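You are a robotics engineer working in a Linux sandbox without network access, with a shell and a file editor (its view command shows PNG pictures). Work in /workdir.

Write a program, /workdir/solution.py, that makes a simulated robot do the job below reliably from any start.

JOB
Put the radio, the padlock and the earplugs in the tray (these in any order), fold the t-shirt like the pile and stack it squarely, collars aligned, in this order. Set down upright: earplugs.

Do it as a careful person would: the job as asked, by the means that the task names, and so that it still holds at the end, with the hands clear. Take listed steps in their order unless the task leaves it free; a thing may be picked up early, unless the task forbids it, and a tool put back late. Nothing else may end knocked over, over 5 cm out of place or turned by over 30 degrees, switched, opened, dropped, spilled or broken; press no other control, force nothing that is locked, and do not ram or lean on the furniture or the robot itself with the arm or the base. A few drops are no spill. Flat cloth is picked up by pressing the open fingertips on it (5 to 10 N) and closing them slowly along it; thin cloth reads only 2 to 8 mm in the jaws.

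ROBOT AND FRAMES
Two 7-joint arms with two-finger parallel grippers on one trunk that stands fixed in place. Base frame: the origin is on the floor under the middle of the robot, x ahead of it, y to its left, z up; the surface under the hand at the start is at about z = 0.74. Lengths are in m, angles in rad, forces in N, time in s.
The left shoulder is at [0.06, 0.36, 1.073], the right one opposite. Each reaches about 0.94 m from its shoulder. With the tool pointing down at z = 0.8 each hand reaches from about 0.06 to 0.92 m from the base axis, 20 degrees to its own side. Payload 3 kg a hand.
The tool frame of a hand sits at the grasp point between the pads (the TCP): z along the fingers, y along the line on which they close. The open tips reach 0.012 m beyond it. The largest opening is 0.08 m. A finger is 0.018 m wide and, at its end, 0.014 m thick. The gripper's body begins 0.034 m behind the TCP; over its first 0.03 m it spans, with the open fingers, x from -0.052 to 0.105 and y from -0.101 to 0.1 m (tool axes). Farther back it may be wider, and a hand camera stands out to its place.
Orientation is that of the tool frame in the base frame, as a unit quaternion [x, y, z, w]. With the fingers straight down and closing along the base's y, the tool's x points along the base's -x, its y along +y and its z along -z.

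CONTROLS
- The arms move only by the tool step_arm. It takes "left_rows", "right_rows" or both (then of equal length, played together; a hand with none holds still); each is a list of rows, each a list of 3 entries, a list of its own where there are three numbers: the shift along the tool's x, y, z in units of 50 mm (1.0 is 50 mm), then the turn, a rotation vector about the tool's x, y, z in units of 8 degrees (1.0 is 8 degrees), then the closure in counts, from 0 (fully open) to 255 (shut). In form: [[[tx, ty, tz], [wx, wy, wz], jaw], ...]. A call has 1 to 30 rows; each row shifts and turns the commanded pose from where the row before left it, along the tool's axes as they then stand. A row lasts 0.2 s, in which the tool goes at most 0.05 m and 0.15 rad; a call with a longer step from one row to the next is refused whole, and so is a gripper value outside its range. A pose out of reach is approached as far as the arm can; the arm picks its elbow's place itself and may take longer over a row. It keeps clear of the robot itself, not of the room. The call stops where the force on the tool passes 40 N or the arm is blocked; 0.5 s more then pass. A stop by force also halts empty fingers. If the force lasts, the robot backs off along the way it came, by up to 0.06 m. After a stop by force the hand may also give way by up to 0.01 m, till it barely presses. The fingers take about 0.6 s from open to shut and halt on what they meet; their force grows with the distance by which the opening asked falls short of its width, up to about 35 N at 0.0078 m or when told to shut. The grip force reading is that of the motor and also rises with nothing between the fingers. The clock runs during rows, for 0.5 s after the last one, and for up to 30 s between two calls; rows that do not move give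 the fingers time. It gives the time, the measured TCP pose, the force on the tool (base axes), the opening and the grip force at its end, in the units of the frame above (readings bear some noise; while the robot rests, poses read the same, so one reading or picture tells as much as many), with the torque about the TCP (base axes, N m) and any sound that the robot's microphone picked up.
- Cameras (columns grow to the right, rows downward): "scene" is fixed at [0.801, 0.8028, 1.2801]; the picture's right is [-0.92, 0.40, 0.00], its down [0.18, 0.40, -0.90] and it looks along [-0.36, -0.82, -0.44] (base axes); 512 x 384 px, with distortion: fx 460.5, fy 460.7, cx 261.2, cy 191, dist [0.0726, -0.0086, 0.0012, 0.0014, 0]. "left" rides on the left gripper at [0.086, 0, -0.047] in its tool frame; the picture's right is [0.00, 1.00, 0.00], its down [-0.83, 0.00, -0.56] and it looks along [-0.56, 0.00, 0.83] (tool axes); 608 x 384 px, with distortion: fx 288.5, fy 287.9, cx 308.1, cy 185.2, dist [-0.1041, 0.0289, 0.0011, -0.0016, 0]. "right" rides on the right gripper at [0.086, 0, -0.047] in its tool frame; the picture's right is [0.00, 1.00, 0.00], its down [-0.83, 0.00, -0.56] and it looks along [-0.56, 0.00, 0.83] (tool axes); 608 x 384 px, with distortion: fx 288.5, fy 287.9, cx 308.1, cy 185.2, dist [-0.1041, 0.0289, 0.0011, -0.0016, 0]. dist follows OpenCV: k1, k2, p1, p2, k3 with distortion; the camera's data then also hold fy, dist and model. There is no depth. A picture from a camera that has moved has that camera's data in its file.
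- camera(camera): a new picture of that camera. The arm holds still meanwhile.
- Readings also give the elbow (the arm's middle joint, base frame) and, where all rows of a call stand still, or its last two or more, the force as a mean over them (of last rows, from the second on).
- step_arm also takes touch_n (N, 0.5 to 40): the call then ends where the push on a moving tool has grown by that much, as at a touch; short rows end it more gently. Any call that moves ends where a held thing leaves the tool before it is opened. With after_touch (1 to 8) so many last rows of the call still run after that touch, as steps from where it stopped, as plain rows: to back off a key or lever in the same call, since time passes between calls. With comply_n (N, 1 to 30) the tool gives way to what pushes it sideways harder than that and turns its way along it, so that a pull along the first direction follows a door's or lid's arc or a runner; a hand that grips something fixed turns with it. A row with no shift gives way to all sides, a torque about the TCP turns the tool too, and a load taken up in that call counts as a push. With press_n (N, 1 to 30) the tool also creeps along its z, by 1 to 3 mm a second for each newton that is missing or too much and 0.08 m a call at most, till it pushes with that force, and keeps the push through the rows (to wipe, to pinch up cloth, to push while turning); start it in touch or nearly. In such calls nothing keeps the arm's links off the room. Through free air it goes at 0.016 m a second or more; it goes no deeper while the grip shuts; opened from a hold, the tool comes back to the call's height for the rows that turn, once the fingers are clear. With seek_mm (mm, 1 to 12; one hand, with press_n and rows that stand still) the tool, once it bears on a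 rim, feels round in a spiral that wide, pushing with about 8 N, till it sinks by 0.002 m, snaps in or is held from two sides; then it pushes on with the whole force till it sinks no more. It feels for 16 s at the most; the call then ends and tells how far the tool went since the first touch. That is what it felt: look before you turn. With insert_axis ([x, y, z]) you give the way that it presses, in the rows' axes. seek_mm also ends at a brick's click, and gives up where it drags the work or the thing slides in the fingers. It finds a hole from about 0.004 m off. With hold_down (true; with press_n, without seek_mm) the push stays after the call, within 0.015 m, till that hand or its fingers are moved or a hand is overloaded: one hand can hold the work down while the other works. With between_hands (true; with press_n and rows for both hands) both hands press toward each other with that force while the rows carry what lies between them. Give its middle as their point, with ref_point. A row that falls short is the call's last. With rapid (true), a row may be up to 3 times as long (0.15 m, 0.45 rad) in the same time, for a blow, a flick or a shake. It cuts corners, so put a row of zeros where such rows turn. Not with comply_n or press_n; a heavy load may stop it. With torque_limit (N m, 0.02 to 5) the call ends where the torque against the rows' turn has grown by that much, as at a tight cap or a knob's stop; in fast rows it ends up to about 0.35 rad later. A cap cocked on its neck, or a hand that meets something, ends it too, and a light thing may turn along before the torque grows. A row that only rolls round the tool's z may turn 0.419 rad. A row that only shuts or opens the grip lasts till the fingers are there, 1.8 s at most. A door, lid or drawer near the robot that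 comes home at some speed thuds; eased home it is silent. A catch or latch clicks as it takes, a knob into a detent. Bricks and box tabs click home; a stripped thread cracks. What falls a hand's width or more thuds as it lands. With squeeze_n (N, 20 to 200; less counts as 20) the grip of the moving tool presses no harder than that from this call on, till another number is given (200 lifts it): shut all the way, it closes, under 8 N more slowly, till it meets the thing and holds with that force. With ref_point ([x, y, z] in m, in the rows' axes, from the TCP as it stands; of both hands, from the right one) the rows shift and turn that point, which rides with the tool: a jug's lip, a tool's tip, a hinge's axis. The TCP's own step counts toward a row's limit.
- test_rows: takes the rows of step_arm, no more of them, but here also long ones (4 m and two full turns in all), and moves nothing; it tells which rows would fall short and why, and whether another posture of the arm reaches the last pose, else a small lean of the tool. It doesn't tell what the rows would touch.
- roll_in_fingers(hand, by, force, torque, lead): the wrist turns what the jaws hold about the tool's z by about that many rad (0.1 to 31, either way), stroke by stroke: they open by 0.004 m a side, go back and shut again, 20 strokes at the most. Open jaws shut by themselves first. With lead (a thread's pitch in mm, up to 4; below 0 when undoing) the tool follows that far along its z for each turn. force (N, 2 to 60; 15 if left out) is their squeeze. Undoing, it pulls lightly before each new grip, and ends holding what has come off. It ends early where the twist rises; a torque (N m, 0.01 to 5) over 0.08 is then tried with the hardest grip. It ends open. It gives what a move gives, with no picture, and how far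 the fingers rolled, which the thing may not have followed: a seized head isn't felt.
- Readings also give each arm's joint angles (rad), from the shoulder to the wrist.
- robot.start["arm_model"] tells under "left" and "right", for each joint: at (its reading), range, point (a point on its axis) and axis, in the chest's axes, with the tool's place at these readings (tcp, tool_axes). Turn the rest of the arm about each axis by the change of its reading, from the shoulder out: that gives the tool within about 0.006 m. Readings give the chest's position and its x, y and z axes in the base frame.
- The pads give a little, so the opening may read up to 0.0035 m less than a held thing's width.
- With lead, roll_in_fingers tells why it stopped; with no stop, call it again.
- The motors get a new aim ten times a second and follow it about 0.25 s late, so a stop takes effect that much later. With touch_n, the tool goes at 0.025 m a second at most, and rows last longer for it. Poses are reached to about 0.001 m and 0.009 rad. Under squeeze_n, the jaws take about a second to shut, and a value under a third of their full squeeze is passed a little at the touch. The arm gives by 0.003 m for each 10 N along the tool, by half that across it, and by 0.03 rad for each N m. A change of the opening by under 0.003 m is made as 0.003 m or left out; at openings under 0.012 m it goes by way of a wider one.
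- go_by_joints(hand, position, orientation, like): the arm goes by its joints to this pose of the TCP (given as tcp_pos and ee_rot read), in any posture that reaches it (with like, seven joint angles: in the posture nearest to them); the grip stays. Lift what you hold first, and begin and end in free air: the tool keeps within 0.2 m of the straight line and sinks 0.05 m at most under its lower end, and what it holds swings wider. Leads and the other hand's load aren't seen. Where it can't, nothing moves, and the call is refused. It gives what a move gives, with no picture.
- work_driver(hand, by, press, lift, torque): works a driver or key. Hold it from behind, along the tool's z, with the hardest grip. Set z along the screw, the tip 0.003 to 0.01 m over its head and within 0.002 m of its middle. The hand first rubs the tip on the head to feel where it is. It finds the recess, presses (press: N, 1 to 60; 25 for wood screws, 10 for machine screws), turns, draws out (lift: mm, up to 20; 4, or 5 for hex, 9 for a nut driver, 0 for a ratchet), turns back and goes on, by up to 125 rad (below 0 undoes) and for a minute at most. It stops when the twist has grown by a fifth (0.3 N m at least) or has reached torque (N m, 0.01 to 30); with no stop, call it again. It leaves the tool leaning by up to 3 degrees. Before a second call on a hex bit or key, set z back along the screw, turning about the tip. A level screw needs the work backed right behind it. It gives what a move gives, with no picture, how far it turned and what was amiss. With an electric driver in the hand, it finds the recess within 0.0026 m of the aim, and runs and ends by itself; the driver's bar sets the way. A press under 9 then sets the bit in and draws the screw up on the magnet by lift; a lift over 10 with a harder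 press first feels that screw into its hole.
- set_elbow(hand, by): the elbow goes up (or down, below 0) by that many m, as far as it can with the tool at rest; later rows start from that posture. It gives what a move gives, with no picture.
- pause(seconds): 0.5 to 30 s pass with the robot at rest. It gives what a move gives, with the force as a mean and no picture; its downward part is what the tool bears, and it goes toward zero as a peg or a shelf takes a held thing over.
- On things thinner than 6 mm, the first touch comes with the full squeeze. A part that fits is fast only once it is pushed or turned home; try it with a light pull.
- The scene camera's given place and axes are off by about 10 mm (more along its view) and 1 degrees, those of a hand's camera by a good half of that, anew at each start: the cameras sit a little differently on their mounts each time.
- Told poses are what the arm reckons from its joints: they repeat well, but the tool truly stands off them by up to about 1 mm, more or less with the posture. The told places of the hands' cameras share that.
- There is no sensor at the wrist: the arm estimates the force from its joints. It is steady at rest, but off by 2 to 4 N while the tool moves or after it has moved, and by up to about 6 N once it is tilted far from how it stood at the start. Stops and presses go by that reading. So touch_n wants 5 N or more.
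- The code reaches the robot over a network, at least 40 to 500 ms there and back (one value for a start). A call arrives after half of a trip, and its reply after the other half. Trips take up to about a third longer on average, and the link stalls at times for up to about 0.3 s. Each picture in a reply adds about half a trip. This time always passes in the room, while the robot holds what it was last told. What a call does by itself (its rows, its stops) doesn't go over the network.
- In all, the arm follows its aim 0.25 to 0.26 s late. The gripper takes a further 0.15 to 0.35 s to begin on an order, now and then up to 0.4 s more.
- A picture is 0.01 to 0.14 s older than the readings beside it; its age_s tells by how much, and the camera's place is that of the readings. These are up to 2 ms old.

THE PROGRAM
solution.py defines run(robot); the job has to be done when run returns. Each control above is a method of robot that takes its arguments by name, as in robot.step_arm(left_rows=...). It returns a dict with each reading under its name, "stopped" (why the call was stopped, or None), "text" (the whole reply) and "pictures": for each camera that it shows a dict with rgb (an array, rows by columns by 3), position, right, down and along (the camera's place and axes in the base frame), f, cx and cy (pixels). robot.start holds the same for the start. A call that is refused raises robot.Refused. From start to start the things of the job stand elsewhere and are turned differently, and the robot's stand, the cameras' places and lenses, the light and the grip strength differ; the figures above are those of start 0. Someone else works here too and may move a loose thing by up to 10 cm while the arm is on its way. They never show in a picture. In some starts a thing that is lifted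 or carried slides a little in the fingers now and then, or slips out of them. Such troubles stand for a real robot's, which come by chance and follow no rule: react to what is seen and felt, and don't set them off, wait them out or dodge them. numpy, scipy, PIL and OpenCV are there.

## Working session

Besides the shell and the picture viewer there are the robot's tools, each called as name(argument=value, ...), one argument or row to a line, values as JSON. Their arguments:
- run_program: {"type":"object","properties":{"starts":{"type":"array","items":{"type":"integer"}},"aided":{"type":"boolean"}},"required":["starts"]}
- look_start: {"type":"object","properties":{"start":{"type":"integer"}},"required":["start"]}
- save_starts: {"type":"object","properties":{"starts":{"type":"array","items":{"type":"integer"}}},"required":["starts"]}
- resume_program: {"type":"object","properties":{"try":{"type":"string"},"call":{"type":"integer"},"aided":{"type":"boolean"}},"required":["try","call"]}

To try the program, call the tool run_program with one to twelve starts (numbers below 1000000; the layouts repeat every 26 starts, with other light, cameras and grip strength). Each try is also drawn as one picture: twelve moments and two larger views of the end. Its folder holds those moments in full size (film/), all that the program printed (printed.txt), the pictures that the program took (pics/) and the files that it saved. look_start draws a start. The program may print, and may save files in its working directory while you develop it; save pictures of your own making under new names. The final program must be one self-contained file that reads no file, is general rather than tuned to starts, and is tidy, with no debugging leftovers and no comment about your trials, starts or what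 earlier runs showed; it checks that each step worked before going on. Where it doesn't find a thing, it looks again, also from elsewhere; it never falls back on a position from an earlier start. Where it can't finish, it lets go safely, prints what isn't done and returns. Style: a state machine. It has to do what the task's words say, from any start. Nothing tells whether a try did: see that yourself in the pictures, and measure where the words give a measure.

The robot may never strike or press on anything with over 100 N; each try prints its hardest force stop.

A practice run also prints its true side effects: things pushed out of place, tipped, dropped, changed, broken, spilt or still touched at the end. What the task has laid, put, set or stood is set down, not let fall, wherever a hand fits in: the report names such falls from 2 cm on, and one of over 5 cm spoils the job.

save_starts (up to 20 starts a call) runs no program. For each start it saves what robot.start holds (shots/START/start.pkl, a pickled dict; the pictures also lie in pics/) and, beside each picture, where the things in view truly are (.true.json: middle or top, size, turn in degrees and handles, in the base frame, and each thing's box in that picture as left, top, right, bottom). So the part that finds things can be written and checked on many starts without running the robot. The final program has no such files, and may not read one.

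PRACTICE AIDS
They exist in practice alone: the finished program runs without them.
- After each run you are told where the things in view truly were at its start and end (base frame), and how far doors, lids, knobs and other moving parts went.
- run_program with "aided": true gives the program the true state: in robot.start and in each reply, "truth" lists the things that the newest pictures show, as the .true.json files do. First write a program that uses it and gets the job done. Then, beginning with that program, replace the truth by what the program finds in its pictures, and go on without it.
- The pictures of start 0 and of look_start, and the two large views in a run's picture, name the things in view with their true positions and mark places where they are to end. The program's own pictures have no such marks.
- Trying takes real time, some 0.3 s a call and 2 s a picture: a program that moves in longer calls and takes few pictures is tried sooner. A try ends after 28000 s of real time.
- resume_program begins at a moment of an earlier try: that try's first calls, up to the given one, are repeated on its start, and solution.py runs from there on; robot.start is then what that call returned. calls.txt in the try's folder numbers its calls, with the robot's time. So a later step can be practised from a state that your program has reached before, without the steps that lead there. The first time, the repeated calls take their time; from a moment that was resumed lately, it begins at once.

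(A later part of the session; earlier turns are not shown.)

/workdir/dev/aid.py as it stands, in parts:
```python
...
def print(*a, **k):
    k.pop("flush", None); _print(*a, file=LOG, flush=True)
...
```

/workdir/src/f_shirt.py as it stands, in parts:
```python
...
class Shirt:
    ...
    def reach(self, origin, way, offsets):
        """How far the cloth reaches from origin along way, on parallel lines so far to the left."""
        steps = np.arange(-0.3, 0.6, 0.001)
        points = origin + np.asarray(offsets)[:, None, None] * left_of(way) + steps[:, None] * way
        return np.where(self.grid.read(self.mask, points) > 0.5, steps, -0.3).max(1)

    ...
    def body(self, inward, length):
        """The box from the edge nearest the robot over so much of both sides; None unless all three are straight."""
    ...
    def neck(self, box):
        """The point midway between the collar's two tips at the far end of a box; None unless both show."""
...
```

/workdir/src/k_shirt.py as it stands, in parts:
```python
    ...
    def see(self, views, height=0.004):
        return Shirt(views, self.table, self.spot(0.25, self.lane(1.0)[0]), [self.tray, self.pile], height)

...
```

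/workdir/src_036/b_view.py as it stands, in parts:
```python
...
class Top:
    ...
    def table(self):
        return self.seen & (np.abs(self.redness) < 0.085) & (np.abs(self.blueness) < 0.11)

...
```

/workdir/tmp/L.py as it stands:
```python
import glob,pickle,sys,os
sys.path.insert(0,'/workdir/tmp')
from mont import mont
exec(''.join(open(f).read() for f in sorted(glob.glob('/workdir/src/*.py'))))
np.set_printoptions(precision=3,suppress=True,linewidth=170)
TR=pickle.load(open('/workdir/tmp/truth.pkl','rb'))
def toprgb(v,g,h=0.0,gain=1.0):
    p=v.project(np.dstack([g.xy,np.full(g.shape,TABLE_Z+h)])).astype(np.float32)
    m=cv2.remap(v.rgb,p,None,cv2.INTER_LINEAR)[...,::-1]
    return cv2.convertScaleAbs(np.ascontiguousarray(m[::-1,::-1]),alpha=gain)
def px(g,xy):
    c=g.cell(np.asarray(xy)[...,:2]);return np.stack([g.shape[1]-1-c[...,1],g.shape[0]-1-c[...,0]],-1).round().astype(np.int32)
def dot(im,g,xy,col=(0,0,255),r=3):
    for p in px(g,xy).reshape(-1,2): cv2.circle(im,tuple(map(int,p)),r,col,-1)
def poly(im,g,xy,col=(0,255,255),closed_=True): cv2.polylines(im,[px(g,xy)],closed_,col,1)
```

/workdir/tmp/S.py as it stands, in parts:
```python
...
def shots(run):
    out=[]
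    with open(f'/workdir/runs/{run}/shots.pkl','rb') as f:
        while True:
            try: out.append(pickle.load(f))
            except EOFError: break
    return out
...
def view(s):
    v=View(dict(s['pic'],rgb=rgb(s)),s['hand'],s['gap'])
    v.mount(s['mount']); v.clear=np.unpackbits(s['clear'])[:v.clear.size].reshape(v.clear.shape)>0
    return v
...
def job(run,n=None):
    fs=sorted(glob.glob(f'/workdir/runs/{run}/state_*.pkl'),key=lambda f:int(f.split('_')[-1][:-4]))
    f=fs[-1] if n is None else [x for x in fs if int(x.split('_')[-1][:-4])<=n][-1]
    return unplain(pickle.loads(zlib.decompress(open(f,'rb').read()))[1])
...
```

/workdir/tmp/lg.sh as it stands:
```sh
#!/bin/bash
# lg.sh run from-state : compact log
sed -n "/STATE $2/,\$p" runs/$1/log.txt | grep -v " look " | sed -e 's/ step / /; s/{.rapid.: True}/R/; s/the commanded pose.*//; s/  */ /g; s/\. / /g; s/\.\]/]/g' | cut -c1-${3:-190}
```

View /workdir/tmp/a.png

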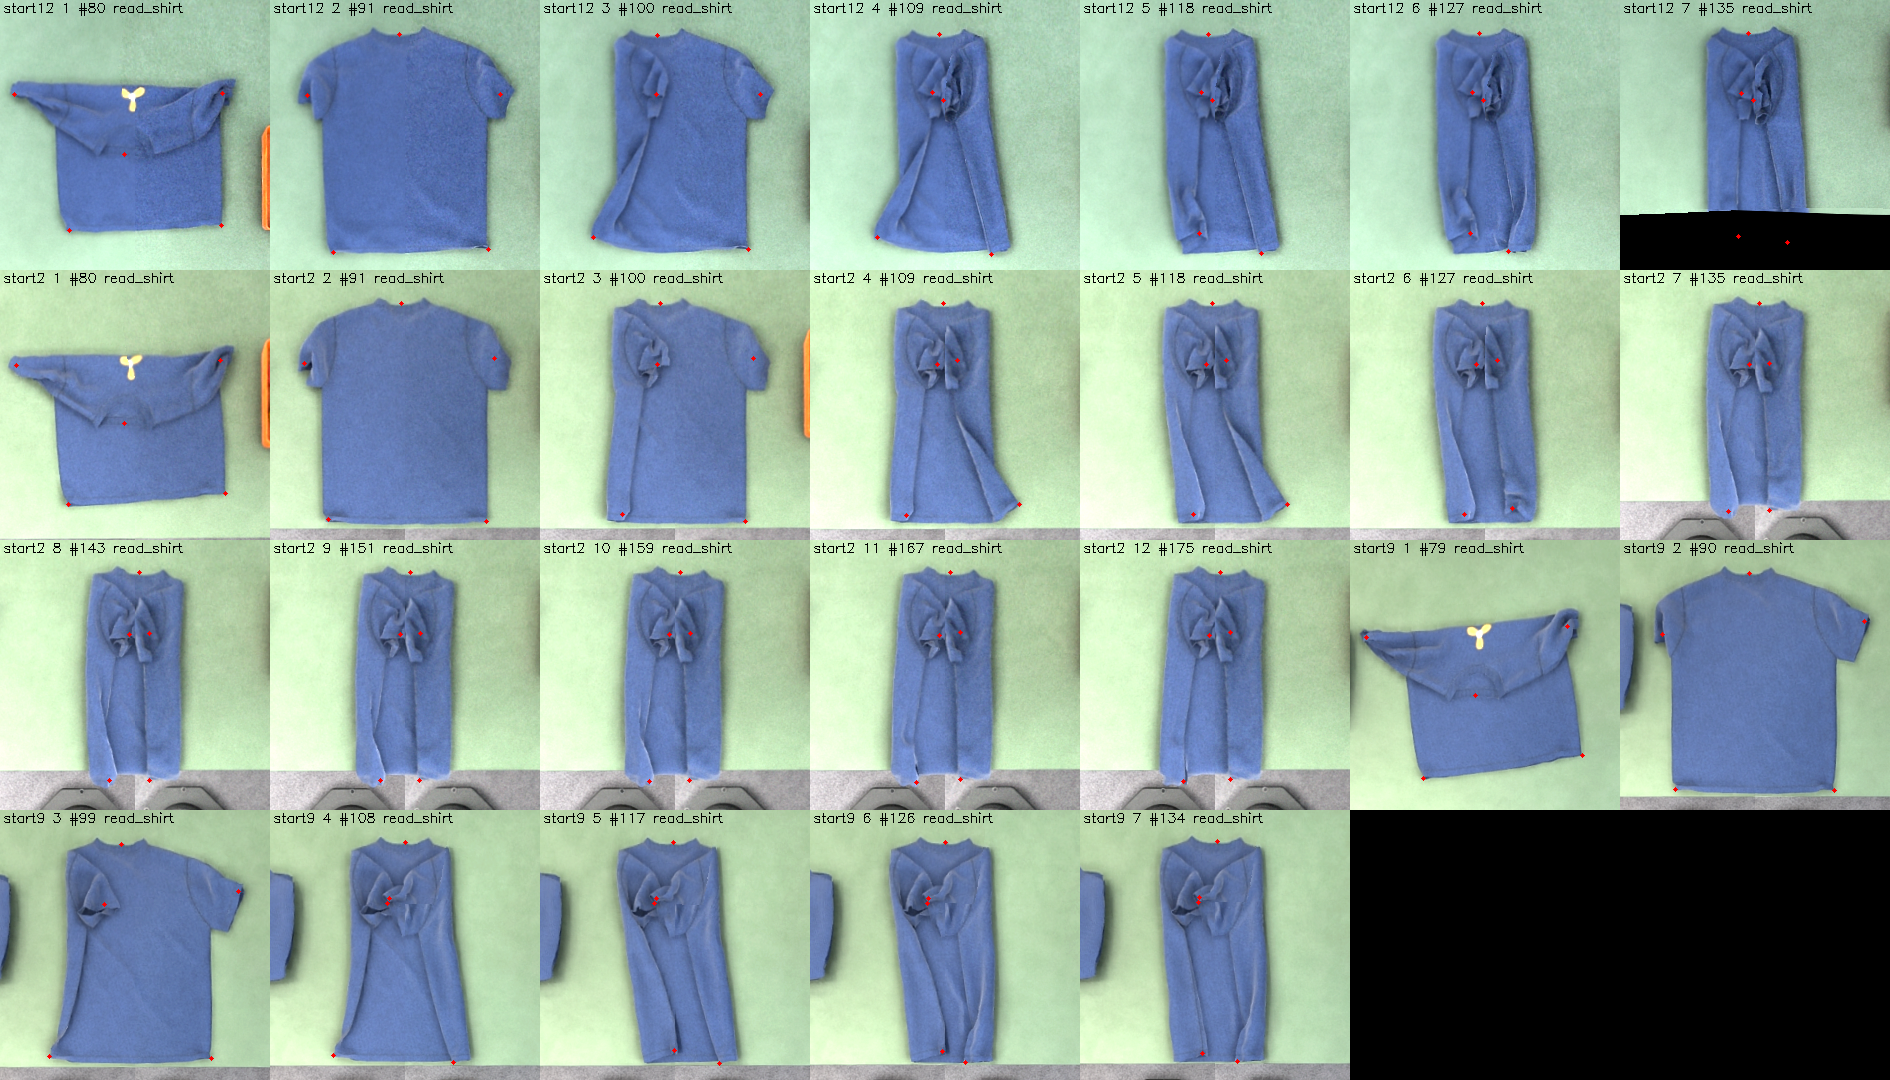

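```bash
cd /workdir; tmp/lg.sh 038_start2 "pull_back after #128" 210 | head -34; echo; tmp/lg.sh 038_start9 "pull_back" 210 | head -14;  echo; tmp/lg.sh 038_start12 "pull_back" 210 | head -14; echo;  tmp/lg.sh 038_start8 "pull_back" 210 | grep -v "go_b\| R " | head -40
```

```text
STATE pull_back after #128 cpu 17.0
 #129 [235.5|1085] go_b n= {'hand': 'right'} l:[0.518 0.195 1.19 ] g80.1 F[-1 0 2] r:[ 0.419 -0.4 1.079] g79.7 F[-1 -2 -1] 
 #130 [237.7|1087] n=7 R l:[0.547 0.004 0.81 ] g80.1 F[-2 0 1] 
 #131 [238.7|1091] n=2 l:[0.549 0.002 0.765] g80.1 F[-0 1 0] 
 #132 [240.8|1106] n=7 {'press_n': 4} l:[ 0.468 -0.003 0.756] g80.1 F[0 0 2] 
 #133 [242.1|1114] n=3 l:[ 0.468 -0.004 0.879] g80.1 F[-0 -0 -0] 
STATE read_shirt after #133 cpu 17.3
 #134 [244.7|1120] n=5 R l:[0.518 0.193 1.192] g80.1 F[-1 0 1] r:[ 0.518 -0.185 1.191] g79.7 F[ 1 -3 -2] 
 SHIRT -> pull_back [[0.368, -0.037, -0.014], [0.366, 0.052, -0.001], [0.682, 0.006, 0.013], [0.685, -0.037, 0.013], [0.814, -0.015, 0.002]] open 0.49 top 0.78 c [0.596, -0.004] PILE [([0.688, 0.446], -106.0), 
 area 0.0842 sheet (array([ 0.581, -0.011]), array([0.474, 0.352]), -0.023) packet None pile (array([0.679, 0.444]), array([0.222, 0.199]), np.float64(-0.299)) goal None False
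STATE pull_back after #136 cpu 17.8
 #137 [247.8|1125] go_b n= {'hand': 'right'} l:[0.518 0.193 1.192] g80.1 F[-2 -0 0] r:[ 0.42 -0.4 1.08] g79.7 F[ 2 -2 -1] 
 #138 [250.6|1128] n=7 R l:[ 0.491 -0.007 0.81 ] g80.1 F[0 1 1] 
 #139 [251.8|1132] n=2 l:[ 0.491 -0.009 0.763] g80.1 F[-1 1 2] 
 #140 [253.5|1147] n=5 {'press_n': 4} l:[0.466 0.007 0.761] g80.1 F[1 2 1] 
 #141 [254.8|1156] n=3 l:[0.466 0.007 0.88 ] g80.1 F[-0 0 1] 
STATE read_shirt after #141 cpu 18.0
 #142 [257.5|1162] n=5 R l:[0.516 0.193 1.191] g80.1 F[0 1 1] r:[ 0.518 -0.185 1.19 ] g79.7 F[-1 -3 -3] 
 SHIRT -> pull_back [[0.368, -0.036, -0.016], [0.367, 0.05, -0.005], [0.682, 0.006, 0.013], [0.684, -0.037, 0.013], [0.814, -0.015, 0.002]] open 0.49 top 0.78 c [0.595, -0.004] PILE [([0.688, 0.446], -106.0), (
 area 0.0843 sheet (array([ 0.581, -0.004]), array([0.474, 0.352]), -0.053) packet None pile (array([0.679, 0.444]), array([0.222, 0.199]), np.float64(-0.299)) goal None False
STATE pull_back after #144 cpu 18.6
 #145 [260.8|1169] go_b n= {'hand': 'right'} l:[0.517 0.193 1.19 ] g80.1 F[-2 2 0] r:[ 0.42 -0.4 1.08] g79.7 F[ 0 -0 -2] 
 #146 [262.9|1172] n=7 R l:[0.491 0.002 0.811] g80.1 F[-1 -0 1] 
 #147 [264.8|1182] n=2 l:[0.491 0.002 0.763] g80.1 F[-2 1 1] 
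 #148 [266.4|1193] n=5 {'press_n': 4} l:[0.466 0.016 0.76 ] g80.1 F[ 0 -1 2] 
 #149 [267.6|1200] n=3 l:[0.466 0.016 0.879] g80.1 F[-1 2 2] 
STATE read_shirt after #149 cpu 18.9
 #150 [270.2|1202] n=5 R l:[0.518 0.193 1.191] g80.1 F[-2 1 1] r:[ 0.517 -0.185 1.191] g79.7 F[-0 -2 -0] 
 SHIRT -> pull_back [[0.368, -0.036, -0.016], [0.367, 0.049, -0.004], [0.681, 0.006, 0.013], [0.684, -0.037, 0.013], [0.814, -0.015, 0.002]] open 0.5 top 0.779 c [0.595, -0.003] PILE [([0.688, 0.446], -106.0), 
 area 0.0846 sheet (array([0.581, 0.001]), array([0.474, 0.352]), -0.083) packet None pile (array([0.679, 0.444]), array([0.222, 0.199]), np.float64(-0.299)) goal None False
STATE pull_back after #152 cpu 19.3
 #153 [273.5|1209] go_b n= {'hand': 'right'} l:[0.517 0.193 1.19 ] g80.1 F[-1 -1 0] r:[ 0.419 -0.4 1.08 ] g79.7 F[-0 -3 -1] 
 #154 [276.5|1213] n=7 R l:[0.494 0.009 0.81 ] g80.1 F[-2 1 1] 
 #155 [277.6|1221] n=2 l:[0.49 0.008 0.764] g80.1 F[-2 -0 2] 

STATE pull_back after #127 cpu 18.0
 #128 [229.9|1207] go_b n= {'hand': 'right'} l:[0.518 0.005 1.19 ] g80.0 F[-2 -0 2] r:[ 0.42 -0.4 1.08] g79.8 F[1 1 1] 
 #129 [231.9|1210] n=6 R l:[ 0.539 -0.128 0.81 ] g80.0 F[-1 -0 -0] 
 #130 [232.9|1216] n=2 l:[ 0.539 -0.126 0.764] g80.0 F[ 0 -0 1] 
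 #131 [235.1|1248] n=8 {'press_n': 4} l:[ 0.474 -0.046 0.758] g80.0 F[-1 0 0] 
 #132 [236.3|1261] n=3 l:[ 0.474 -0.046 0.88 ] g80.0 F[-1 -3 -1] 
STATE read_shirt after #132 cpu 18.2
 #133 [238.7|1264] n=4 R l:[0.518 0.002 1.19 ] g80.0 F[-2 0 2] r:[ 0.517 -0.375 1.191] g79.8 F[-1 0 0] 
 SHIRT -> take_tip [[0.395, -0.16, 0.008], [0.412, -0.085, 0.023], [0.737, -0.076, 0.01], [0.747, -0.079, 0.021], [0.869, -0.117, 0.004]] open 0.55 top 0.777 c [0.647, -0.111] PILE [([0.685, 0.224], -92.0), ([0
 area 0.0992 sheet None packet None pile (array([0.677, 0.221]), array([0.219, 0.198]), np.float64(-0.078)) goal None False

STATE pull_back after #128 cpu 17.8
 #129 [264.2|1159] go_b n= {'hand': 'right'} l:[0.489 0.192 1.19 ] g79.9 F[ 0 2 -1] r:[ 0.42 -0.399 1.08 ] g79.9 F[ 1 2 -0] 
 #130 [266.6|1161] n=7 R l:[0.523 0.012 0.811] g79.9 F[-1 1 -1] 
 #131 [267.8|1165] n=2 l:[0.523 0.013 0.764] g79.9 F[1 2 0] 
 #132 [271.0|1193] n=12 {'press_n': 4} l:[ 0.319 -0.011 0.756] g79.9 F[0 0 6] 
 #133 [272.4|1201] n=3 l:[ 0.319 -0.011 0.877] g79.9 F[ 0 0 -2] 
STATE read_shirt after #133 cpu 18.2
 #134 [274.7|1207] n=6 R l:[0.489 0.19 1.191] g79.9 F[-2 1 -0] r:[ 0.49 -0.188 1.19 ] g79.9 F[ 1 -0 -1] 
 SHIRT -> take_tip [[0.198, -0.078, -0.037], [0.211, 0.026, -0.018], [0.52, 0.019, 0.011], [0.503, -0.005, 0.022], [0.647, 0.004, 0.002]] open 0.49 top 0.783 c [0.431, -0.008] PILE [([0.601, 0.466], -88.0), ([0
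 area 0.0762 sheet None packet None pile (array([0.595, 0.462]), array([0.22 , 0.199]), np.float64(0.015)) goal None False

STATE pull_back after #138 cpu 18.0
 #141 [261.2|1306] n=2 l:[0.608 0.001 0.765] g79.8 F[0 1 3] 
 #142 [263.4|1325] n=8 {'press_n': 4} l:[0.508 0.004 0.761] g79.8 F[1 1 2] 
 #143 [264.6|1333] n=3 l:[0.508 0.004 0.88 ] g79.8 F[0 1 1] 
STATE read_shirt after #143 cpu 18.2
 SHIRT -> pull_back [[0.407, -0.068, -0.02], [0.415, 0.032, -0.005], [0.736, 0.049, 0.019], [0.725, -0.011, 0.015], [0.849, -0.029, 0.002]] open 0.48 top 0.784 c [0.634, 0.003] PILE [([0.752, 0.402], -90.0), ([
 area 0.0796 sheet (array([ 0.618, -0.014]), array([0.473, 0.352]), -0.07) packet None pile (array([0.743, 0.395]), array([0.217, 0.195]), np.float64(-0.03)) goal None False
STATE pull_back after #146 cpu 18.6
 #149 [273.7|1348] n=2 l:[ 0.548 -0.009 0.763] g79.8 F[0 0 2] 
 #150 [275.3|1357] n=5 {'press_n': 4} l:[0.508 0.02 0.76 ] g79.8 F[1 1 1] 
 #151 [277.3|1366] n=3 l:[0.508 0.018 0.88 ] g79.8 F[-0 1 1] 
STATE read_shirt after #151 cpu 18.8
 SHIRT -> pull_back [[0.404, -0.064, -0.027], [0.414, 0.044, -0.02], [0.73, 0.05, 0.019], [0.718, -0.009, 0.015], [0.841, -0.029, 0.002]] open 0.47 top 0.784 c [0.627, 0.007] PILE [([0.752, 0.402], -90.0), ([0.
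 area 0.0783 sheet (array([ 0.612, -0.003]), array([0.473, 0.352]), -0.124) packet None pile (array([0.743, 0.395]), array([0.217, 0.195]), np.float64(-0.03)) goal None False
STATE pull_back after #154 cpu 19.2
 #157 [287.5|1377] n=2 l:[0.543 0.005 0.765] g79.8 F[ 0 -0 2] 
 #158 [289.2|1388] n=5 {'press_n': 4} l:[0.508 0.034 0.761] g79.8 F[ 1 -1 1] 
 #159 [290.4|1396] n=3 l:[0.508 0.033 0.88 ] g79.8 F[-1 1 -1] 
STATE read_shirt after #159 cpu 19.5
 SHIRT -> pull_back [[0.398, -0.058, -0.03], [0.415, 0.05, -0.029], [0.723, 0.052, 0.019], [0.711, -0.007, 0.015], [0.834, -0.028, 0.002]] open 0.46 top 0.784 c [0.621, 0.01] PILE [([0.752, 0.402], -90.0), ([0.
 area 0.0773 sheet (array([0.607, 0.009]), array([0.473, 0.352]), -0.167) packet None pile (array([0.743, 0.395]), array([0.217, 0.195]), np.float64(-0.03)) goal None False
STATE pull_back after #162 cpu 19.9
 #165 [300.7|1413] n=2 l:[0.538 0.021 0.765] g79.8 F[-0 0 1] 
 #166 [302.3|1431] n=5 {'press_n': 4} l:[0.509 0.045 0.76 ] g79.8 F[ 0 -0 2] 
 #167 [303.7|1438] n=3 l:[0.509 0.045 0.88 ] g79.8 F[-0 -1 2] 
STATE read_shirt after #167 cpu 20.2
 SHIRT -> pull_back [[0.396, -0.042, -0.051], [0.414, 0.066, -0.045], [0.711, 0.055, 0.019], [0.696, -0.003, 0.015], [0.818, -0.03, 0.002]] open 0.45 top 0.784 c [0.609, 0.017] PILE [([0.752, 0.402], -90.0), ([
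 area 0.0741 sheet (array([0.593, 0.018]), array([0.473, 0.352]), -0.218) packet None pile (array([0.743, 0.395]), array([0.217, 0.195]), np.float64(-0.03)) goal None False
STATE pull_back after #170 cpu 20.7
 #173 [312.4|1452] n=2 l:[0.534 0.03 0.765] g79.8 F[2 1 2] 
 #174 [314.1|1462] n=5 {'press_n': 4} l:[0.509 0.056 0.762] g79.8 F[ 1 -0 1] 
 #175 [315.3|1470] n=3 l:[0.509 0.057 0.879] g79.8 F[0 0 1] 
STATE read_shirt after #175 cpu 21.0
 SHIRT -> pull_back [[0.395, -0.042, -0.051], [0.414, 0.066, -0.045], [0.711, 0.055, 0.019], [0.696, -0.003, 0.015], [0.818, -0.03, 0.002]] open 0.45 top 0.784 c [0.609, 0.017] PILE [([0.752, 0.402], -90.0), ([
 area 0.0743 sheet (array([0.595, 0.026]), array([0.473, 0.352]), -0.26) packet None pile (array([0.743, 0.395]), array([0.217, 0.195]), np.float64(-0.03)) goal None False
STATE pull_back after #178 cpu 21.5
 #181 [325.5|1486] n=2 l:[0.535 0.041 0.764] g79.8 F[1 1 1] 
 #182 [327.1|1496] n=5 {'press_n': 4} l:[0.509 0.068 0.759] g79.8 F[ 1 -1 2] 
 #183 [328.4|1503] n=3 l:[0.51 0.068 0.879] g79.8 F[ 0 -1 1] 
STATE read_shirt after #183 cpu 21.8
```

```bash
cd /workdir; export PYTHONPATH=$PYTHONPATH:tmp; tmp/lg.sh 038_start19 "open_out" 200 | head -40; python3 tmp/V.py 7 270 038_start19:1.. 038_start8:1..9 038_start3:1..
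```

```text
STATE open_out after #98 cpu 12.2
 #99 [175.7|653] n=12 R l:[0.468 0.274 1.137] g2.2 F[ 1 2 -1] r:[ 0.468 -0.187 1.14 ] g4.5 F[-1 1 0] 
 #100 [179.1|703] n=14 R l:[0.869 0.275 0.792] g2.2 F[ 1 1 -2] r:[ 0.868 -0.188 0.792] g4.5 F[-1 0 1] 
 #101 [180.3|718] n=3 l:[0.869 0.275 0.795] g30.4 F[ 0 2 -2] r:[ 0.869 -0.188 0.794] g30.4 F[-0 0 0] 
STATE read_shirt after #101 cpu 12.5
 #102 [181.7|722] n=2 l:[0.869 0.275 0.87 ] g30.4 F[ 1 0 -3] r:[ 0.868 -0.188 0.871] g30.4 F[ 1 -1 1] 
 #103 [184.3|725] n=6 R l:[0.619 0.244 1.19 ] g80.0 F[ 1 0 -0] r:[ 0.618 -0.136 1.189] g79.7 F[-2 -2 0] 
 SHIRT -> shake_out [[0.598, -0.191, 0.002], [0.568, 0.15, 0.012], [0.88, 0.27, 0.014], [0.873, -0.173, 0.013], [0.748, 0.036, 0.006]] open 0.66 top 0.778 c [0.787, 0.008] PILE [([0.847, 0.517], -76.0
 area 0.1223 sheet None packet None pile (array([0.831, 0.51 ]), array([0.221, 0.195]), np.float64(0.195)) goal None False
STATE shake_out after #105 cpu 13.1
 #106 [187.9|731] n=7 R l:[0.578 0.139 0.8 ] g28.5 F[ 3 1 -1] r:[ 0.605 -0.173 0.8 ] g28.2 F[-0 0 0] 
 #107 [189.1|734] n=2 l:[0.582 0.137 0.762] g28.5 F[ 2 1 -1] r:[ 0.606 -0.172 0.762] g28.2 F[ 0 -1 0] 
 #108 [191.9|753] n=11 {'press_n': 7} l:[0.596 0.138 0.755] g3.2 F[0 0 7] r:[ 0.62 -0.172 0.755] g2.6 F[-3 -0 6] 
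 #109 [195.1|783] n=9 R l:[0.691 0.161 1.234] g2.9 F[ 1 1 -2] r:[ 0.689 -0.15 1.238] g2.6 F[-0 1 -2] 
 #110 [197.1|798] n=6 R l:[0.917 0.158 1.225] g2.9 F[ 1 0 -4] r:[ 0.918 -0.152 1.224] g2.6 F[ 0 -2 -1] 
 #111 [201.1|835] n=17 R l:[0.477 0.158 0.758] g2.9 F[ 2 1 -2] r:[ 0.475 -0.149 0.76 ] g2.2 F[-0 -0 0] 
 #112 [202.3|844] n=3 l:[0.477 0.158 0.762] g29.8 F[-0 1 -2] r:[ 0.475 -0.149 0.764] g30.1 F[-0 0 -0] 
STATE read_shirt after #112 cpu 13.5
 #113 [203.8|852] n=3 l:[0.476 0.157 0.87 ] g29.8 F[ 2 2 -3] r:[ 0.475 -0.15 0.87 ] g30.1 F[ 0 -1 -1] 
 #114 [205.6|853] n=5 R l:[0.619 0.244 1.189] g79.7 F[ 2 2 -0] r:[ 0.618 -0.136 1.19 ] g79.7 F[-0 1 -0] 
 SHIRT -> shake_out [[0.475, -0.166, -0.017], [0.474, 0.176, -0.024], [0.803, 0.213, 0.001], [0.84, -0.197, 0.005], [0.812, 0.031, 0.002]] open 0.77 top 0.775 c [0.708, 0.015] PILE [([0.847, 0.517], -
 area 0.137 sheet None packet None pile (array([0.831, 0.51 ]), array([0.221, 0.195]), np.float64(0.195)) goal None False
STATE shake_out after #116 cpu 14.1
 #117 [208.5|859] n=7 R l:[0.508 0.162 0.801] g28.2 F[ 1 1 -1] r:[ 0.508 -0.145 0.801] g28.2 F[0 1 0] 
 #118 [209.7|862] n=2 l:[0.51 0.162 0.762] g28.2 F[ 0 0 -1] r:[ 0.51 -0.143 0.763] g28.2 F[-2 -2 1] 
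 #119 [212.5|877] n=11 {'press_n': 7} l:[0.524 0.163 0.755] g0.0 F[-1 1 6] r:[ 0.525 -0.142 0.755] g0.0 F[-2 -2 8] 
TROUBLE shake_out the fingers took no cloth line 1612
 #120 [215.1|900] n=6 l:[0.525 0.163 0.886] g0.0 F[ 2 1 -2] 
 #121 [217.0|916] n=6 r:[ 0.524 -0.143 0.888] g0.0 F[-1 -0 -0] 
STATE read_shirt after #121 cpu 14.3
 #122 [220.0|920] n=6 R l:[0.618 0.244 1.19 ] g80.0 F[ 2 1 -0] r:[ 0.617 -0.136 1.189] g80.0 F[0 1 3] 
 SHIRT -> shake_out [[0.477, -0.17, -0.015], [0.473, 0.174, -0.021], [0.803, 0.213, 0.001], [0.839, -0.197, 0.005], [0.812, 0.031, 0.002]] open 0.77 top 0.775 c [0.708, 0.015] PILE [([0.847, 0.517], -
 area 0.1377 sheet None packet None pile (array([0.831, 0.51 ]), array([0.221, 0.195]), np.float64(0.195)) goal None False
```

View /workdir/tmp/a.png

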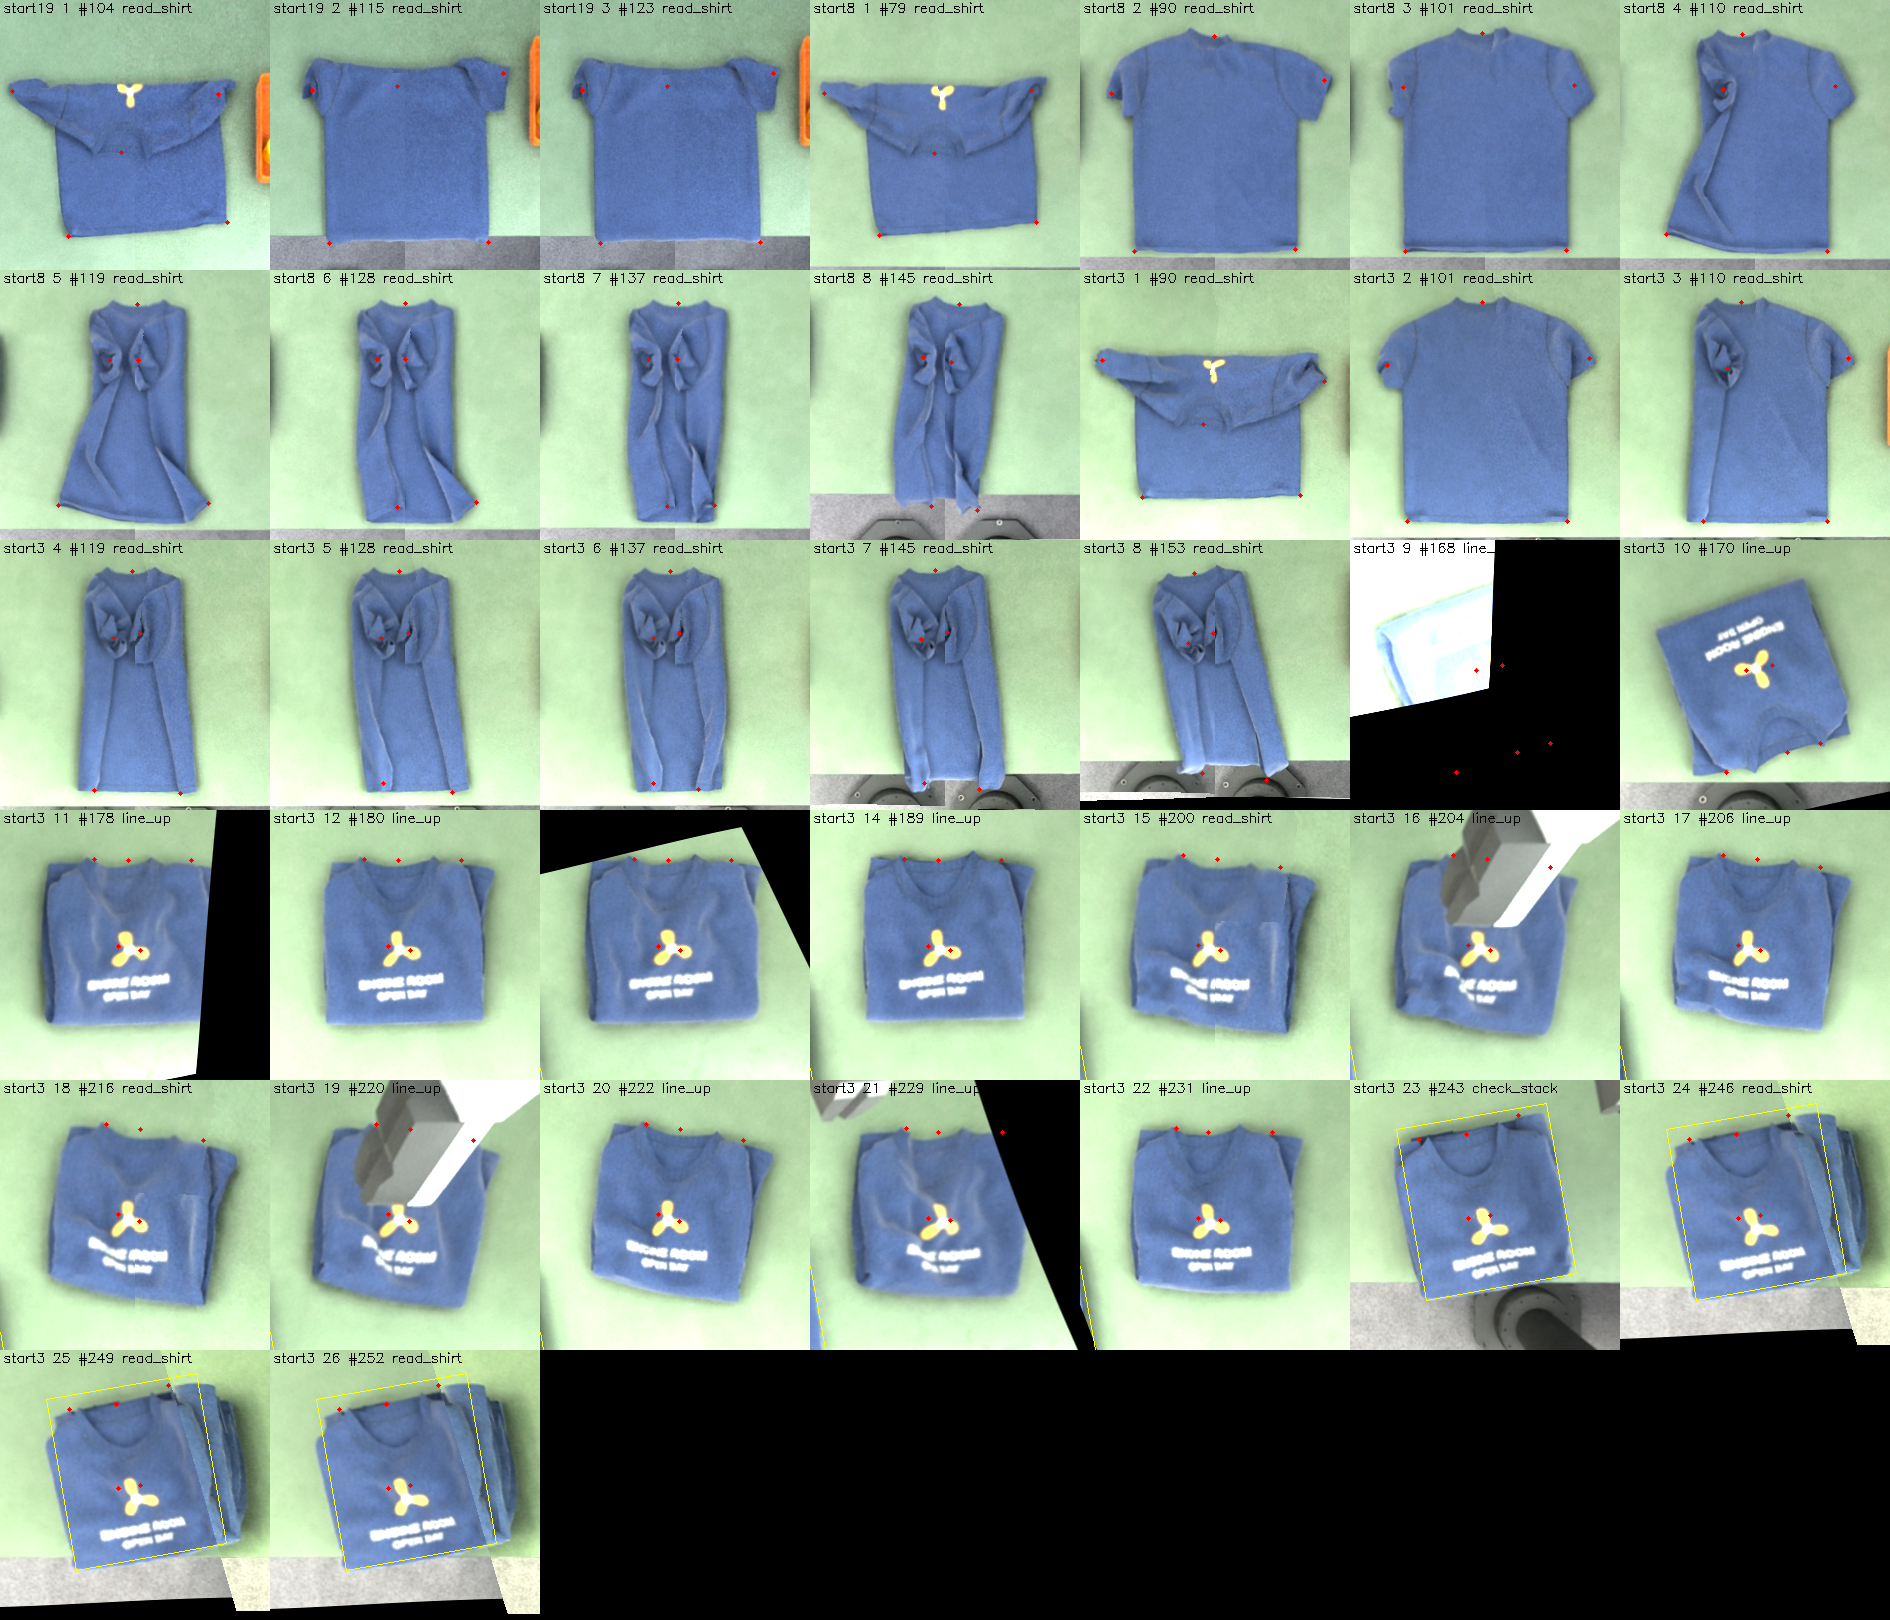

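```bash
cd /workdir; export PYTHONPATH=$PYTHONPATH:tmp; tmp/lg.sh 038_start3 "fold_half" 170 | grep -v "go_b\|area" | head -92; python3 - <<'E'
from S import *
S=shots('038_start8'); j=job('038_start8',87); G=[x for x in S if x['n'] in (89,90)]
sh=j.shirt=j.see([view(x) for x in G],0.005)
b=sh.body(j.table.inward,0.24); print(b and (b.centre,b.half,b.angle)); print(b and sh.neck(b))
b=sh.body(j.table.inward,0.18); print(b and (b.centre,b.half,b.angle)); print(b and sh.neck(b))
print((sh.reach(b.centre,b.along,np.arange(-0.12,0.121,0.006))*1000).round())
E
```

```text
STATE fold_half after #154 cpu 19.0
 #155 [288.2|1191] n=7 R l:[0.704 0.112 0.8 ] g30.0 F[ 1 -1 1] r:[ 0.727 -0.057 0.8 ] g30.0 F[ 0 -1 2] 
 #156 [289.5|1197] n=2 l:[0.705 0.11 0.762] g29.6 F[-2 -0 -1] r:[ 0.728 -0.06 0.761] g30.0 F[-1 -1 2] 
 #157 [292.4|1232] n=11 {'press_n': 7} l:[0.696 0.099 0.758] g3.3 F[-1 2 7] r:[ 0.717 -0.052 0.757] g3.0 F[ 2 -2 7] 
 #158 [297.1|1306] n=20 l:[0.29 0.01 0.769] g3.3 F[2 1 3] r:[ 0.342 -0.147 0.772] g2.6 F[-1 1 2] 
 #159 [298.5|1320] n=3 l:[0.29 0.01 0.774] g30.3 F[ 2 2 -0] r:[ 0.342 -0.147 0.776] g29.6 F[-1 1 0] 
 #160 [300.0|1331] n=4 l:[0.29 0.011 0.909] g30.3 F[-0 0 -0] r:[ 0.343 -0.147 0.91 ] g29.6 F[2 0 0] 
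 #162 [304.4|1340] n=5 R l:[ 0.44 -0.028 0.81 ] g79.9 F[-0 -0 -0] 
 #163 [305.6|1343] n=2 l:[ 0.439 -0.028 0.764] g79.9 F[1 0 0] 
 #164 [307.9|1358] n=8 {'press_n': 4} l:[ 0.563 -0.028 0.761] g79.9 F[-3 1 5] 
 #165 [309.2|1363] n=3 l:[ 0.563 -0.028 0.878] g79.9 F[ 1 -1 -1] 
STATE line_up after #165 cpu 19.4
 #166 [310.4|1364] n=1 l:[ 0.563 -0.029 0.91 ] g79.9 F[ 0 -0 -1] 
 SHIRT -> slide_packet [[0.399, -0.135, 0.014], [0.358, -0.003, 0.01], [0.502, -0.031, 0.005], [0.509, -0.068, 0.006], [0.386, -0.088, 0.008]] open 0.3 top 0.777 c [0.496
STATE slide_packet after #170 cpu 20.1
 #171 [320.4|1374] n=11 R l:[ 0.489 -0.042 0.811] g79.9 F[-1 -0 -1] 
 #172 [321.5|1378] n=2 l:[ 0.491 -0.041 0.764] g79.9 F[-1 1 2] 
 #173 [328.2|1456] n=30 {'press_n': 4} l:[0.608 0.022 0.76 ] g79.9 F[-1 -2 5] 
 #174 [329.4|1466] n=2 {'press_n': 4} l:[0.65 0.047 0.761] g79.9 F[ 1 -0 2] 
 #175 [331.5|1472] n=3 l:[0.65 0.047 0.879] g79.9 F[-1 -1 3] 
STATE line_up after #175 cpu 20.3
 #176 [332.7|1474] n=1 l:[0.649 0.046 0.91 ] g79.9 F[-2 -1 1] 
 SHIRT -> push_pile [[0.765, 0.106, 0.015], [0.763, -0.031, 0.01], [0.637, 0.04, 0.005], [0.642, 0.072, 0.005], [0.763, 0.058, 0.008]] open 0.3 top 0.775 c [0.645, 0.049]
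STATE push_pile after #180 cpu 21.2
 #181 [343.3|1486] n=12 R l:[0.75 0.51 0.828] g79.9 F[0 0 0] 
 #182 [345.2|1488] n=2 l:[0.751 0.513 0.795] g79.9 F[-1 -1 3] 
 #183 [347.4|1490] n=1 {'touch_n': 8} l:[0.752 0.511 0.758] g79.9 F[ 0 -1 0] 
 #184 [351.1|1496] n=14 l:[0.596 0.403 0.758] g79.9 F[-0 -1 -0] 
 #185 [352.9|1498] n=5 l:[0.62 0.421 0.91 ] g79.9 F[-0 -2 0] 
STATE line_up after #185 cpu 21.4
 SHIRT -> stack [[0.765, 0.106, 0.015], [0.763, -0.031, 0.01], [0.637, 0.04, 0.005], [0.642, 0.072, 0.005], [0.763, 0.058, 0.008]] open 0.3 top 0.775 c [0.645, 0.049] PIL
STATE stack after #189 cpu 21.9
 #190 [361.3|1510] n=6 R l:[0.557 0.167 0.99 ] g79.9 F[-1 -2 0] r:[ 0.562 -0.071 0.991] g29.6 F[-3 0 0] 
 #191 [363.4|1512] n=3 R l:[0.54 0.127 0.8 ] g34.8 F[ 0 -0 0] r:[ 0.542 -0.029 0.799] g34.8 F[0 0 1] 
 #192 [364.7|1517] n=2 l:[0.538 0.127 0.763] g34.8 F[-1 -0 4] r:[ 0.544 -0.029 0.763] g34.8 F[-0 -0 2] 
 #193 [367.6|1537] n=11 {'press_n': 8} l:[0.555 0.127 0.761] g3.3 F[-2 0 8] r:[ 0.561 -0.028 0.761] g1.9 F[-1 -1 8] 
 #194 [369.0|1545] n=6 l:[0.58 0.13 0.831] g3.3 F[-0 0 -1] r:[ 0.583 -0.033 0.832] g0.4 F[-1 -1 -0] stopped in row 4 (right hand): the held thing left the tool; the comma
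TROUBLE stack the cloth left the fingers line 1857
 #195 [372.8|1569] n=2 {'touch_n': 6} l:[0.58 0.13 0.766] g3.3 F[-1 -2 3] stopped in row 2 (left hand): the force on the tool changed by as much
 #196 [374.5|1581] n=3 l:[0.58 0.13 0.766] g22.9 F[-1 -2 1] 
 #197 [376.4|1591] n=6 l:[0.581 0.13 0.89 ] g23.3 F[-2 0 1] 
 #198 [377.8|1592] n=3 r:[ 0.584 -0.033 0.89 ] g0.4 F[ 0 -1 0] 
STATE read_shirt after #198 cpu 22.2
 #199 [379.8|1594] n=6 R l:[0.49 0.157 1.189] g79.5 F[ 0 -3 1] r:[ 0.489 -0.223 1.19 ] g79.9 F[ 0 -1 -1] 
 SHIRT -> line_up [[0.779, 0.1, 0.015], [0.762, -0.037, 0.01], [0.645, 0.048, 0.005], [0.653, 0.078, 0.005], [0.773, 0.052, 0.008]] open 0.3 top 0.777 c [0.654, 0.056] PI
STATE line_up after #201 cpu 22.5
 SHIRT -> stack [[0.779, 0.1, 0.015], [0.762, -0.037, 0.01], [0.645, 0.048, 0.005], [0.653, 0.078, 0.005], [0.773, 0.052, 0.008]] open 0.3 top 0.777 c [0.654, 0.056] PILE
STATE stack after #206 cpu 23.0
 #207 [392.7|1610] n=6 R l:[0.586 0.184 0.991] g79.5 F[-1 0 1] r:[ 0.56 -0.05 0.99] g79.9 F[-0 -1 -0] 
 #208 [395.4|1612] n=3 R l:[0.567 0.149 0.801] g35.5 F[-1 -0 -0] r:[ 0.542 -0.006 0.8 ] g34.8 F[ 0 -1 -0] 
 #209 [397.3|1627] n=2 l:[0.568 0.147 0.763] g35.5 F[-0 1 5] r:[ 0.541 -0.007 0.762] g34.8 F[1 1 2] 
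 #210 [400.3|1659] n=11 {'press_n': 8} l:[0.585 0.144 0.761] g2.6 F[-3 -0 8] r:[ 0.559 -0.009 0.76 ] g0.0 F[-2 -0 9] 
TROUBLE stack the fingers took no cloth line 1850
 #211 [401.4|1672] n=1 {'touch_n': 6} l:[0.586 0.143 0.763] g2.6 F[-2 1 4] stopped in row 1 (left hand): the force on the tool changed by as much
 #212 [404.6|1725] n=3 l:[0.586 0.144 0.764] g22.6 F[-2 1 1] 
 #213 [406.5|1742] n=6 l:[0.586 0.145 0.886] g22.6 F[-0 -2 1] 
 #214 [408.6|1752] n=6 r:[ 0.559 -0.009 0.889] g0.0 F[ 1 -1 -1] 
STATE read_shirt after #214 cpu 23.2
 #215 [411.0|1754] n=6 R l:[0.49 0.158 1.19 ] g79.5 F[-1 -1 1] r:[ 0.49 -0.222 1.19 ] g79.9 F[-0 -2 -1] 
 SHIRT -> line_up [[0.788, 0.091, 0.015], [0.765, -0.045, 0.01], [0.651, 0.045, 0.005], [0.661, 0.074, 0.005], [0.78, 0.043, 0.008]] open 0.3 top 0.777 c [0.661, 0.052] P
STATE line_up after #217 cpu 23.7
 SHIRT -> slide_packet [[0.788, 0.091, 0.015], [0.765, -0.045, 0.01], [0.651, 0.045, 0.005], [0.661, 0.074, 0.005], [0.78, 0.043, 0.008]] open 0.3 top 0.777 c [0.661, 0.0
STATE slide_packet after #222 cpu 24.2
 #223 [422.1|1772] n=6 R l:[0.665 0.052 0.81 ] g79.5 F[-1 0 -0] 
 #224 [423.2|1776] n=2 l:[0.665 0.052 0.765] g79.5 F[ 0 -2 2] 
 #225 [424.9|1790] n=5 {'press_n': 4} l:[0.617 0.063 0.762] g79.5 F[ 1 -1 1] 
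 #226 [426.2|1798] n=3 l:[0.616 0.063 0.88 ] g79.5 F[-2 -2 -0] 
STATE line_up after #226 cpu 24.3
 #227 [427.3|1800] n=1 l:[0.616 0.063 0.91 ] g79.5 F[ 1 -0 -0] 
 SHIRT -> stack [[0.742, 0.116, 0.015], [0.737, -0.019, 0.011], [0.612, 0.053, 0.005], [0.616, 0.084, 0.005], [0.737, 0.071, 0.008]] open 0.3 top 0.776 c [0.621, 0.062] P
STATE stack after #231 cpu 24.7
 #232 [435.5|1810] n=6 R l:[0.543 0.184 0.99 ] g79.5 F[ 0 -2 0] r:[ 0.532 -0.052 0.99 ] g79.9 F[-0 1 -0] 
 #233 [437.4|1812] n=3 R l:[0.526 0.145 0.8 ] g35.5 F[ 0 -3 0] r:[ 0.516 -0.011 0.8 ] g34.8 F[-1 -0 -0] 
 #234 [438.5|1817] n=2 l:[0.527 0.145 0.763] g35.5 F[-1 -2 4] r:[ 0.515 -0.011 0.762] g34.8 F[1 0 1] 
 #235 [441.4|1850] n=11 {'press_n': 8} l:[0.544 0.144 0.762] g4.4 F[-3 -0 8] r:[ 0.532 -0.011 0.761] g2.2 F[-1 2 8] 
 #236 [443.5|1875] n=6 l:[0.614 0.143 0.887] g4.1 F[-2 -2 1] r:[ 0.603 -0.019 0.887] g2.2 F[-1 2 -0] 
 #237 [447.2|1924] n=11 l:[0.59 0.469 0.888] g3.7 F[-1 -2 -1] r:[0.612 0.309 0.889] g2.2 F[-0 0 -1] 
 #238 [451.7|1998] n=14 l:[0.342 0.412 0.813] g3.7 F[-2 -0 1] r:[0.364 0.251 0.812] g2.2 F[ 0 1 -1] 
 #239 [453.1|2020] n=3 l:[0.342 0.411 0.817] g40.0 F[-2 1 -0] r:[0.364 0.251 0.815] g40.0 F[ 0 1 -2] 
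 #240 [455.4|2035] n=5 l:[0.342 0.412 0.94 ] g40.0 F[ 0 -0 0] r:[0.364 0.251 0.94 ] g40.0 F[ 0 1 -0] 
STATE check_stack after #240 cpu 25.0
 SHIRT -> return_pile [[0.558, 0.441, 0.059], [0.592, 0.302, 0.053], [0.45, 0.342, 0.046], [0.446, 0.372, 0.046], [0.564, 0.376, 0.048]] open 0.31 top 0.821 c [0.452, 0.3
STATE return_pile after #243 cpu 25.2
 #244 [463.2|2046] n=7 R l:[0.347 0.305 0.982] g79.9 F[-1 -0 -2] 
TROUBLE return_pile the arm did not get there (out of reach) line 1878
 SHIRT -> read_shirt [[0.558, 0.441, 0.059], [0.592, 0.302, 0.053], [0.45, 0.342, 0.046], [0.446, 0.372, 0.046], [0.564, 0.376, 0.048]] open 0.31 top 0.821 c [0.452, 0.35
STATE read_shirt after #244 cpu 25.4
 #245 [466.6|2051] n=9 R l:[0.49 0.148 1.19 ] g79.9 F[-0 -3 0] r:[ 0.489 -0.233 1.191] g79.9 F[-0 -1 -2] 
TROUBLE read_shirt the t-shirt is not in view line 1542
 SHIRT -> read_shirt [[0.558, 0.441, 0.059], [0.592, 0.302, 0.053], [0.45, 0.342, 0.046], [0.446, 0.372, 0.046], [0.564, 0.376, 0.048]] open 0.31 top 0.821 c [0.452, 0.35
STATE read_shirt after #247 cpu 25.7
 #248 [468.5|2055] n=1 R l:[0.49 0.148 1.19 ] g79.9 F[ 0 -3 -0] r:[ 0.49 -0.232 1.19 ] g79.9 F[-0 -1 -1] 
(array([0.692, 0.002]), array([0.241, 0.177]), 0.010445470037372019)
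None
(array([0.692, 0.003]), array([0.241, 0.177]), 0.012479896858102364)
None
[101. 101. 101. 101. 101. 101. 101. 100. 100. 102. 102. 102. 102. 102. 102. 102. 122. 162. 195. 222. 223. 223. 225. 226. 228. 230. 234. 237. 240. 239. 234. 230. 228.
 226. 226. 224. 223. 221. 219. 217. 216.]
```

```bash
cd /workdir; export PYTHONPATH=$PYTHONPATH:tmp; tmp/lg.sh 038_start8 "read_shirt after #87" 170 | head -4; python3 - <<'E'
from S import *
S=shots('038_start8'); j=job('038_start8',87); G=[x for x in S if x['n'] in (90,91)]
print([(x['n'],x['hand'],x['gap']) for x in S if 86<x['n']<93])
V=[view(x) for x in G]; sh=j.see(V,0.005)
b=sh.body(j.table.inward,0.24); print(b and (b.centre,b.half,b.angle)); print(b and sh.neck(b))
print((sh.reach(b.centre,b.along,np.arange(-0.12,0.121,0.006))*1000).round())
im=(sh.mask*120+sh.seen*100).astype(np.uint8)[::-1,::-1]
ims=[cv2.cvtColor(im,cv2.COLOR_GRAY2BGR)]
for v,t in zip(V,sh.tops):
    a=toprgb(v,sh.grid,0.006,1.5); a[~t.seen[::-1,::-1]]//=2; ims.append(a)
cv2.imwrite('tmp/a.png',np.hstack(ims))
E
```

```text
STATE read_shirt after #87 cpu 13.7
 #88 [170.6|765] n=3 l:[0.468 0.155 0.87 ] g30.4 F[1 0 0] r:[ 0.47 -0.155 0.87 ] g30.4 F[ 1 1 -1] 
 #89 [172.7|767] n=5 R l:[0.568 0.182 1.19 ] g80.1 F[1 1 2] r:[ 0.568 -0.195 1.19 ] g80.1 F[ 2 0 -0] 
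 SHIRT -> shake_out [[0.458, -0.171, 0.005], [0.454, 0.176, 0.012], [0.794, 0.225, 0.001], [0.822, -0.232, 0.008], [0.915, 0.004, 0.003]] open 0.94 top 0.771 c [0.705, 0.
[(90, 'left', 0.0801), (91, 'right', 0.0801)]
(array([0.692, 0.003]), array([0.241, 0.176]), 0.009661515222868868)
None
[203. 205. 205. 207. 207. 209. 209. 210. 212. 212. 212. 212. 212. 214. 218. 224. 224. 222. 218. 222. 222. 222. 224. 225. 227. 229. 233. 237. 239. 239. 234. 230. 229.
 227. 225. 223. 223. 221. 219. 217. 215.]
```

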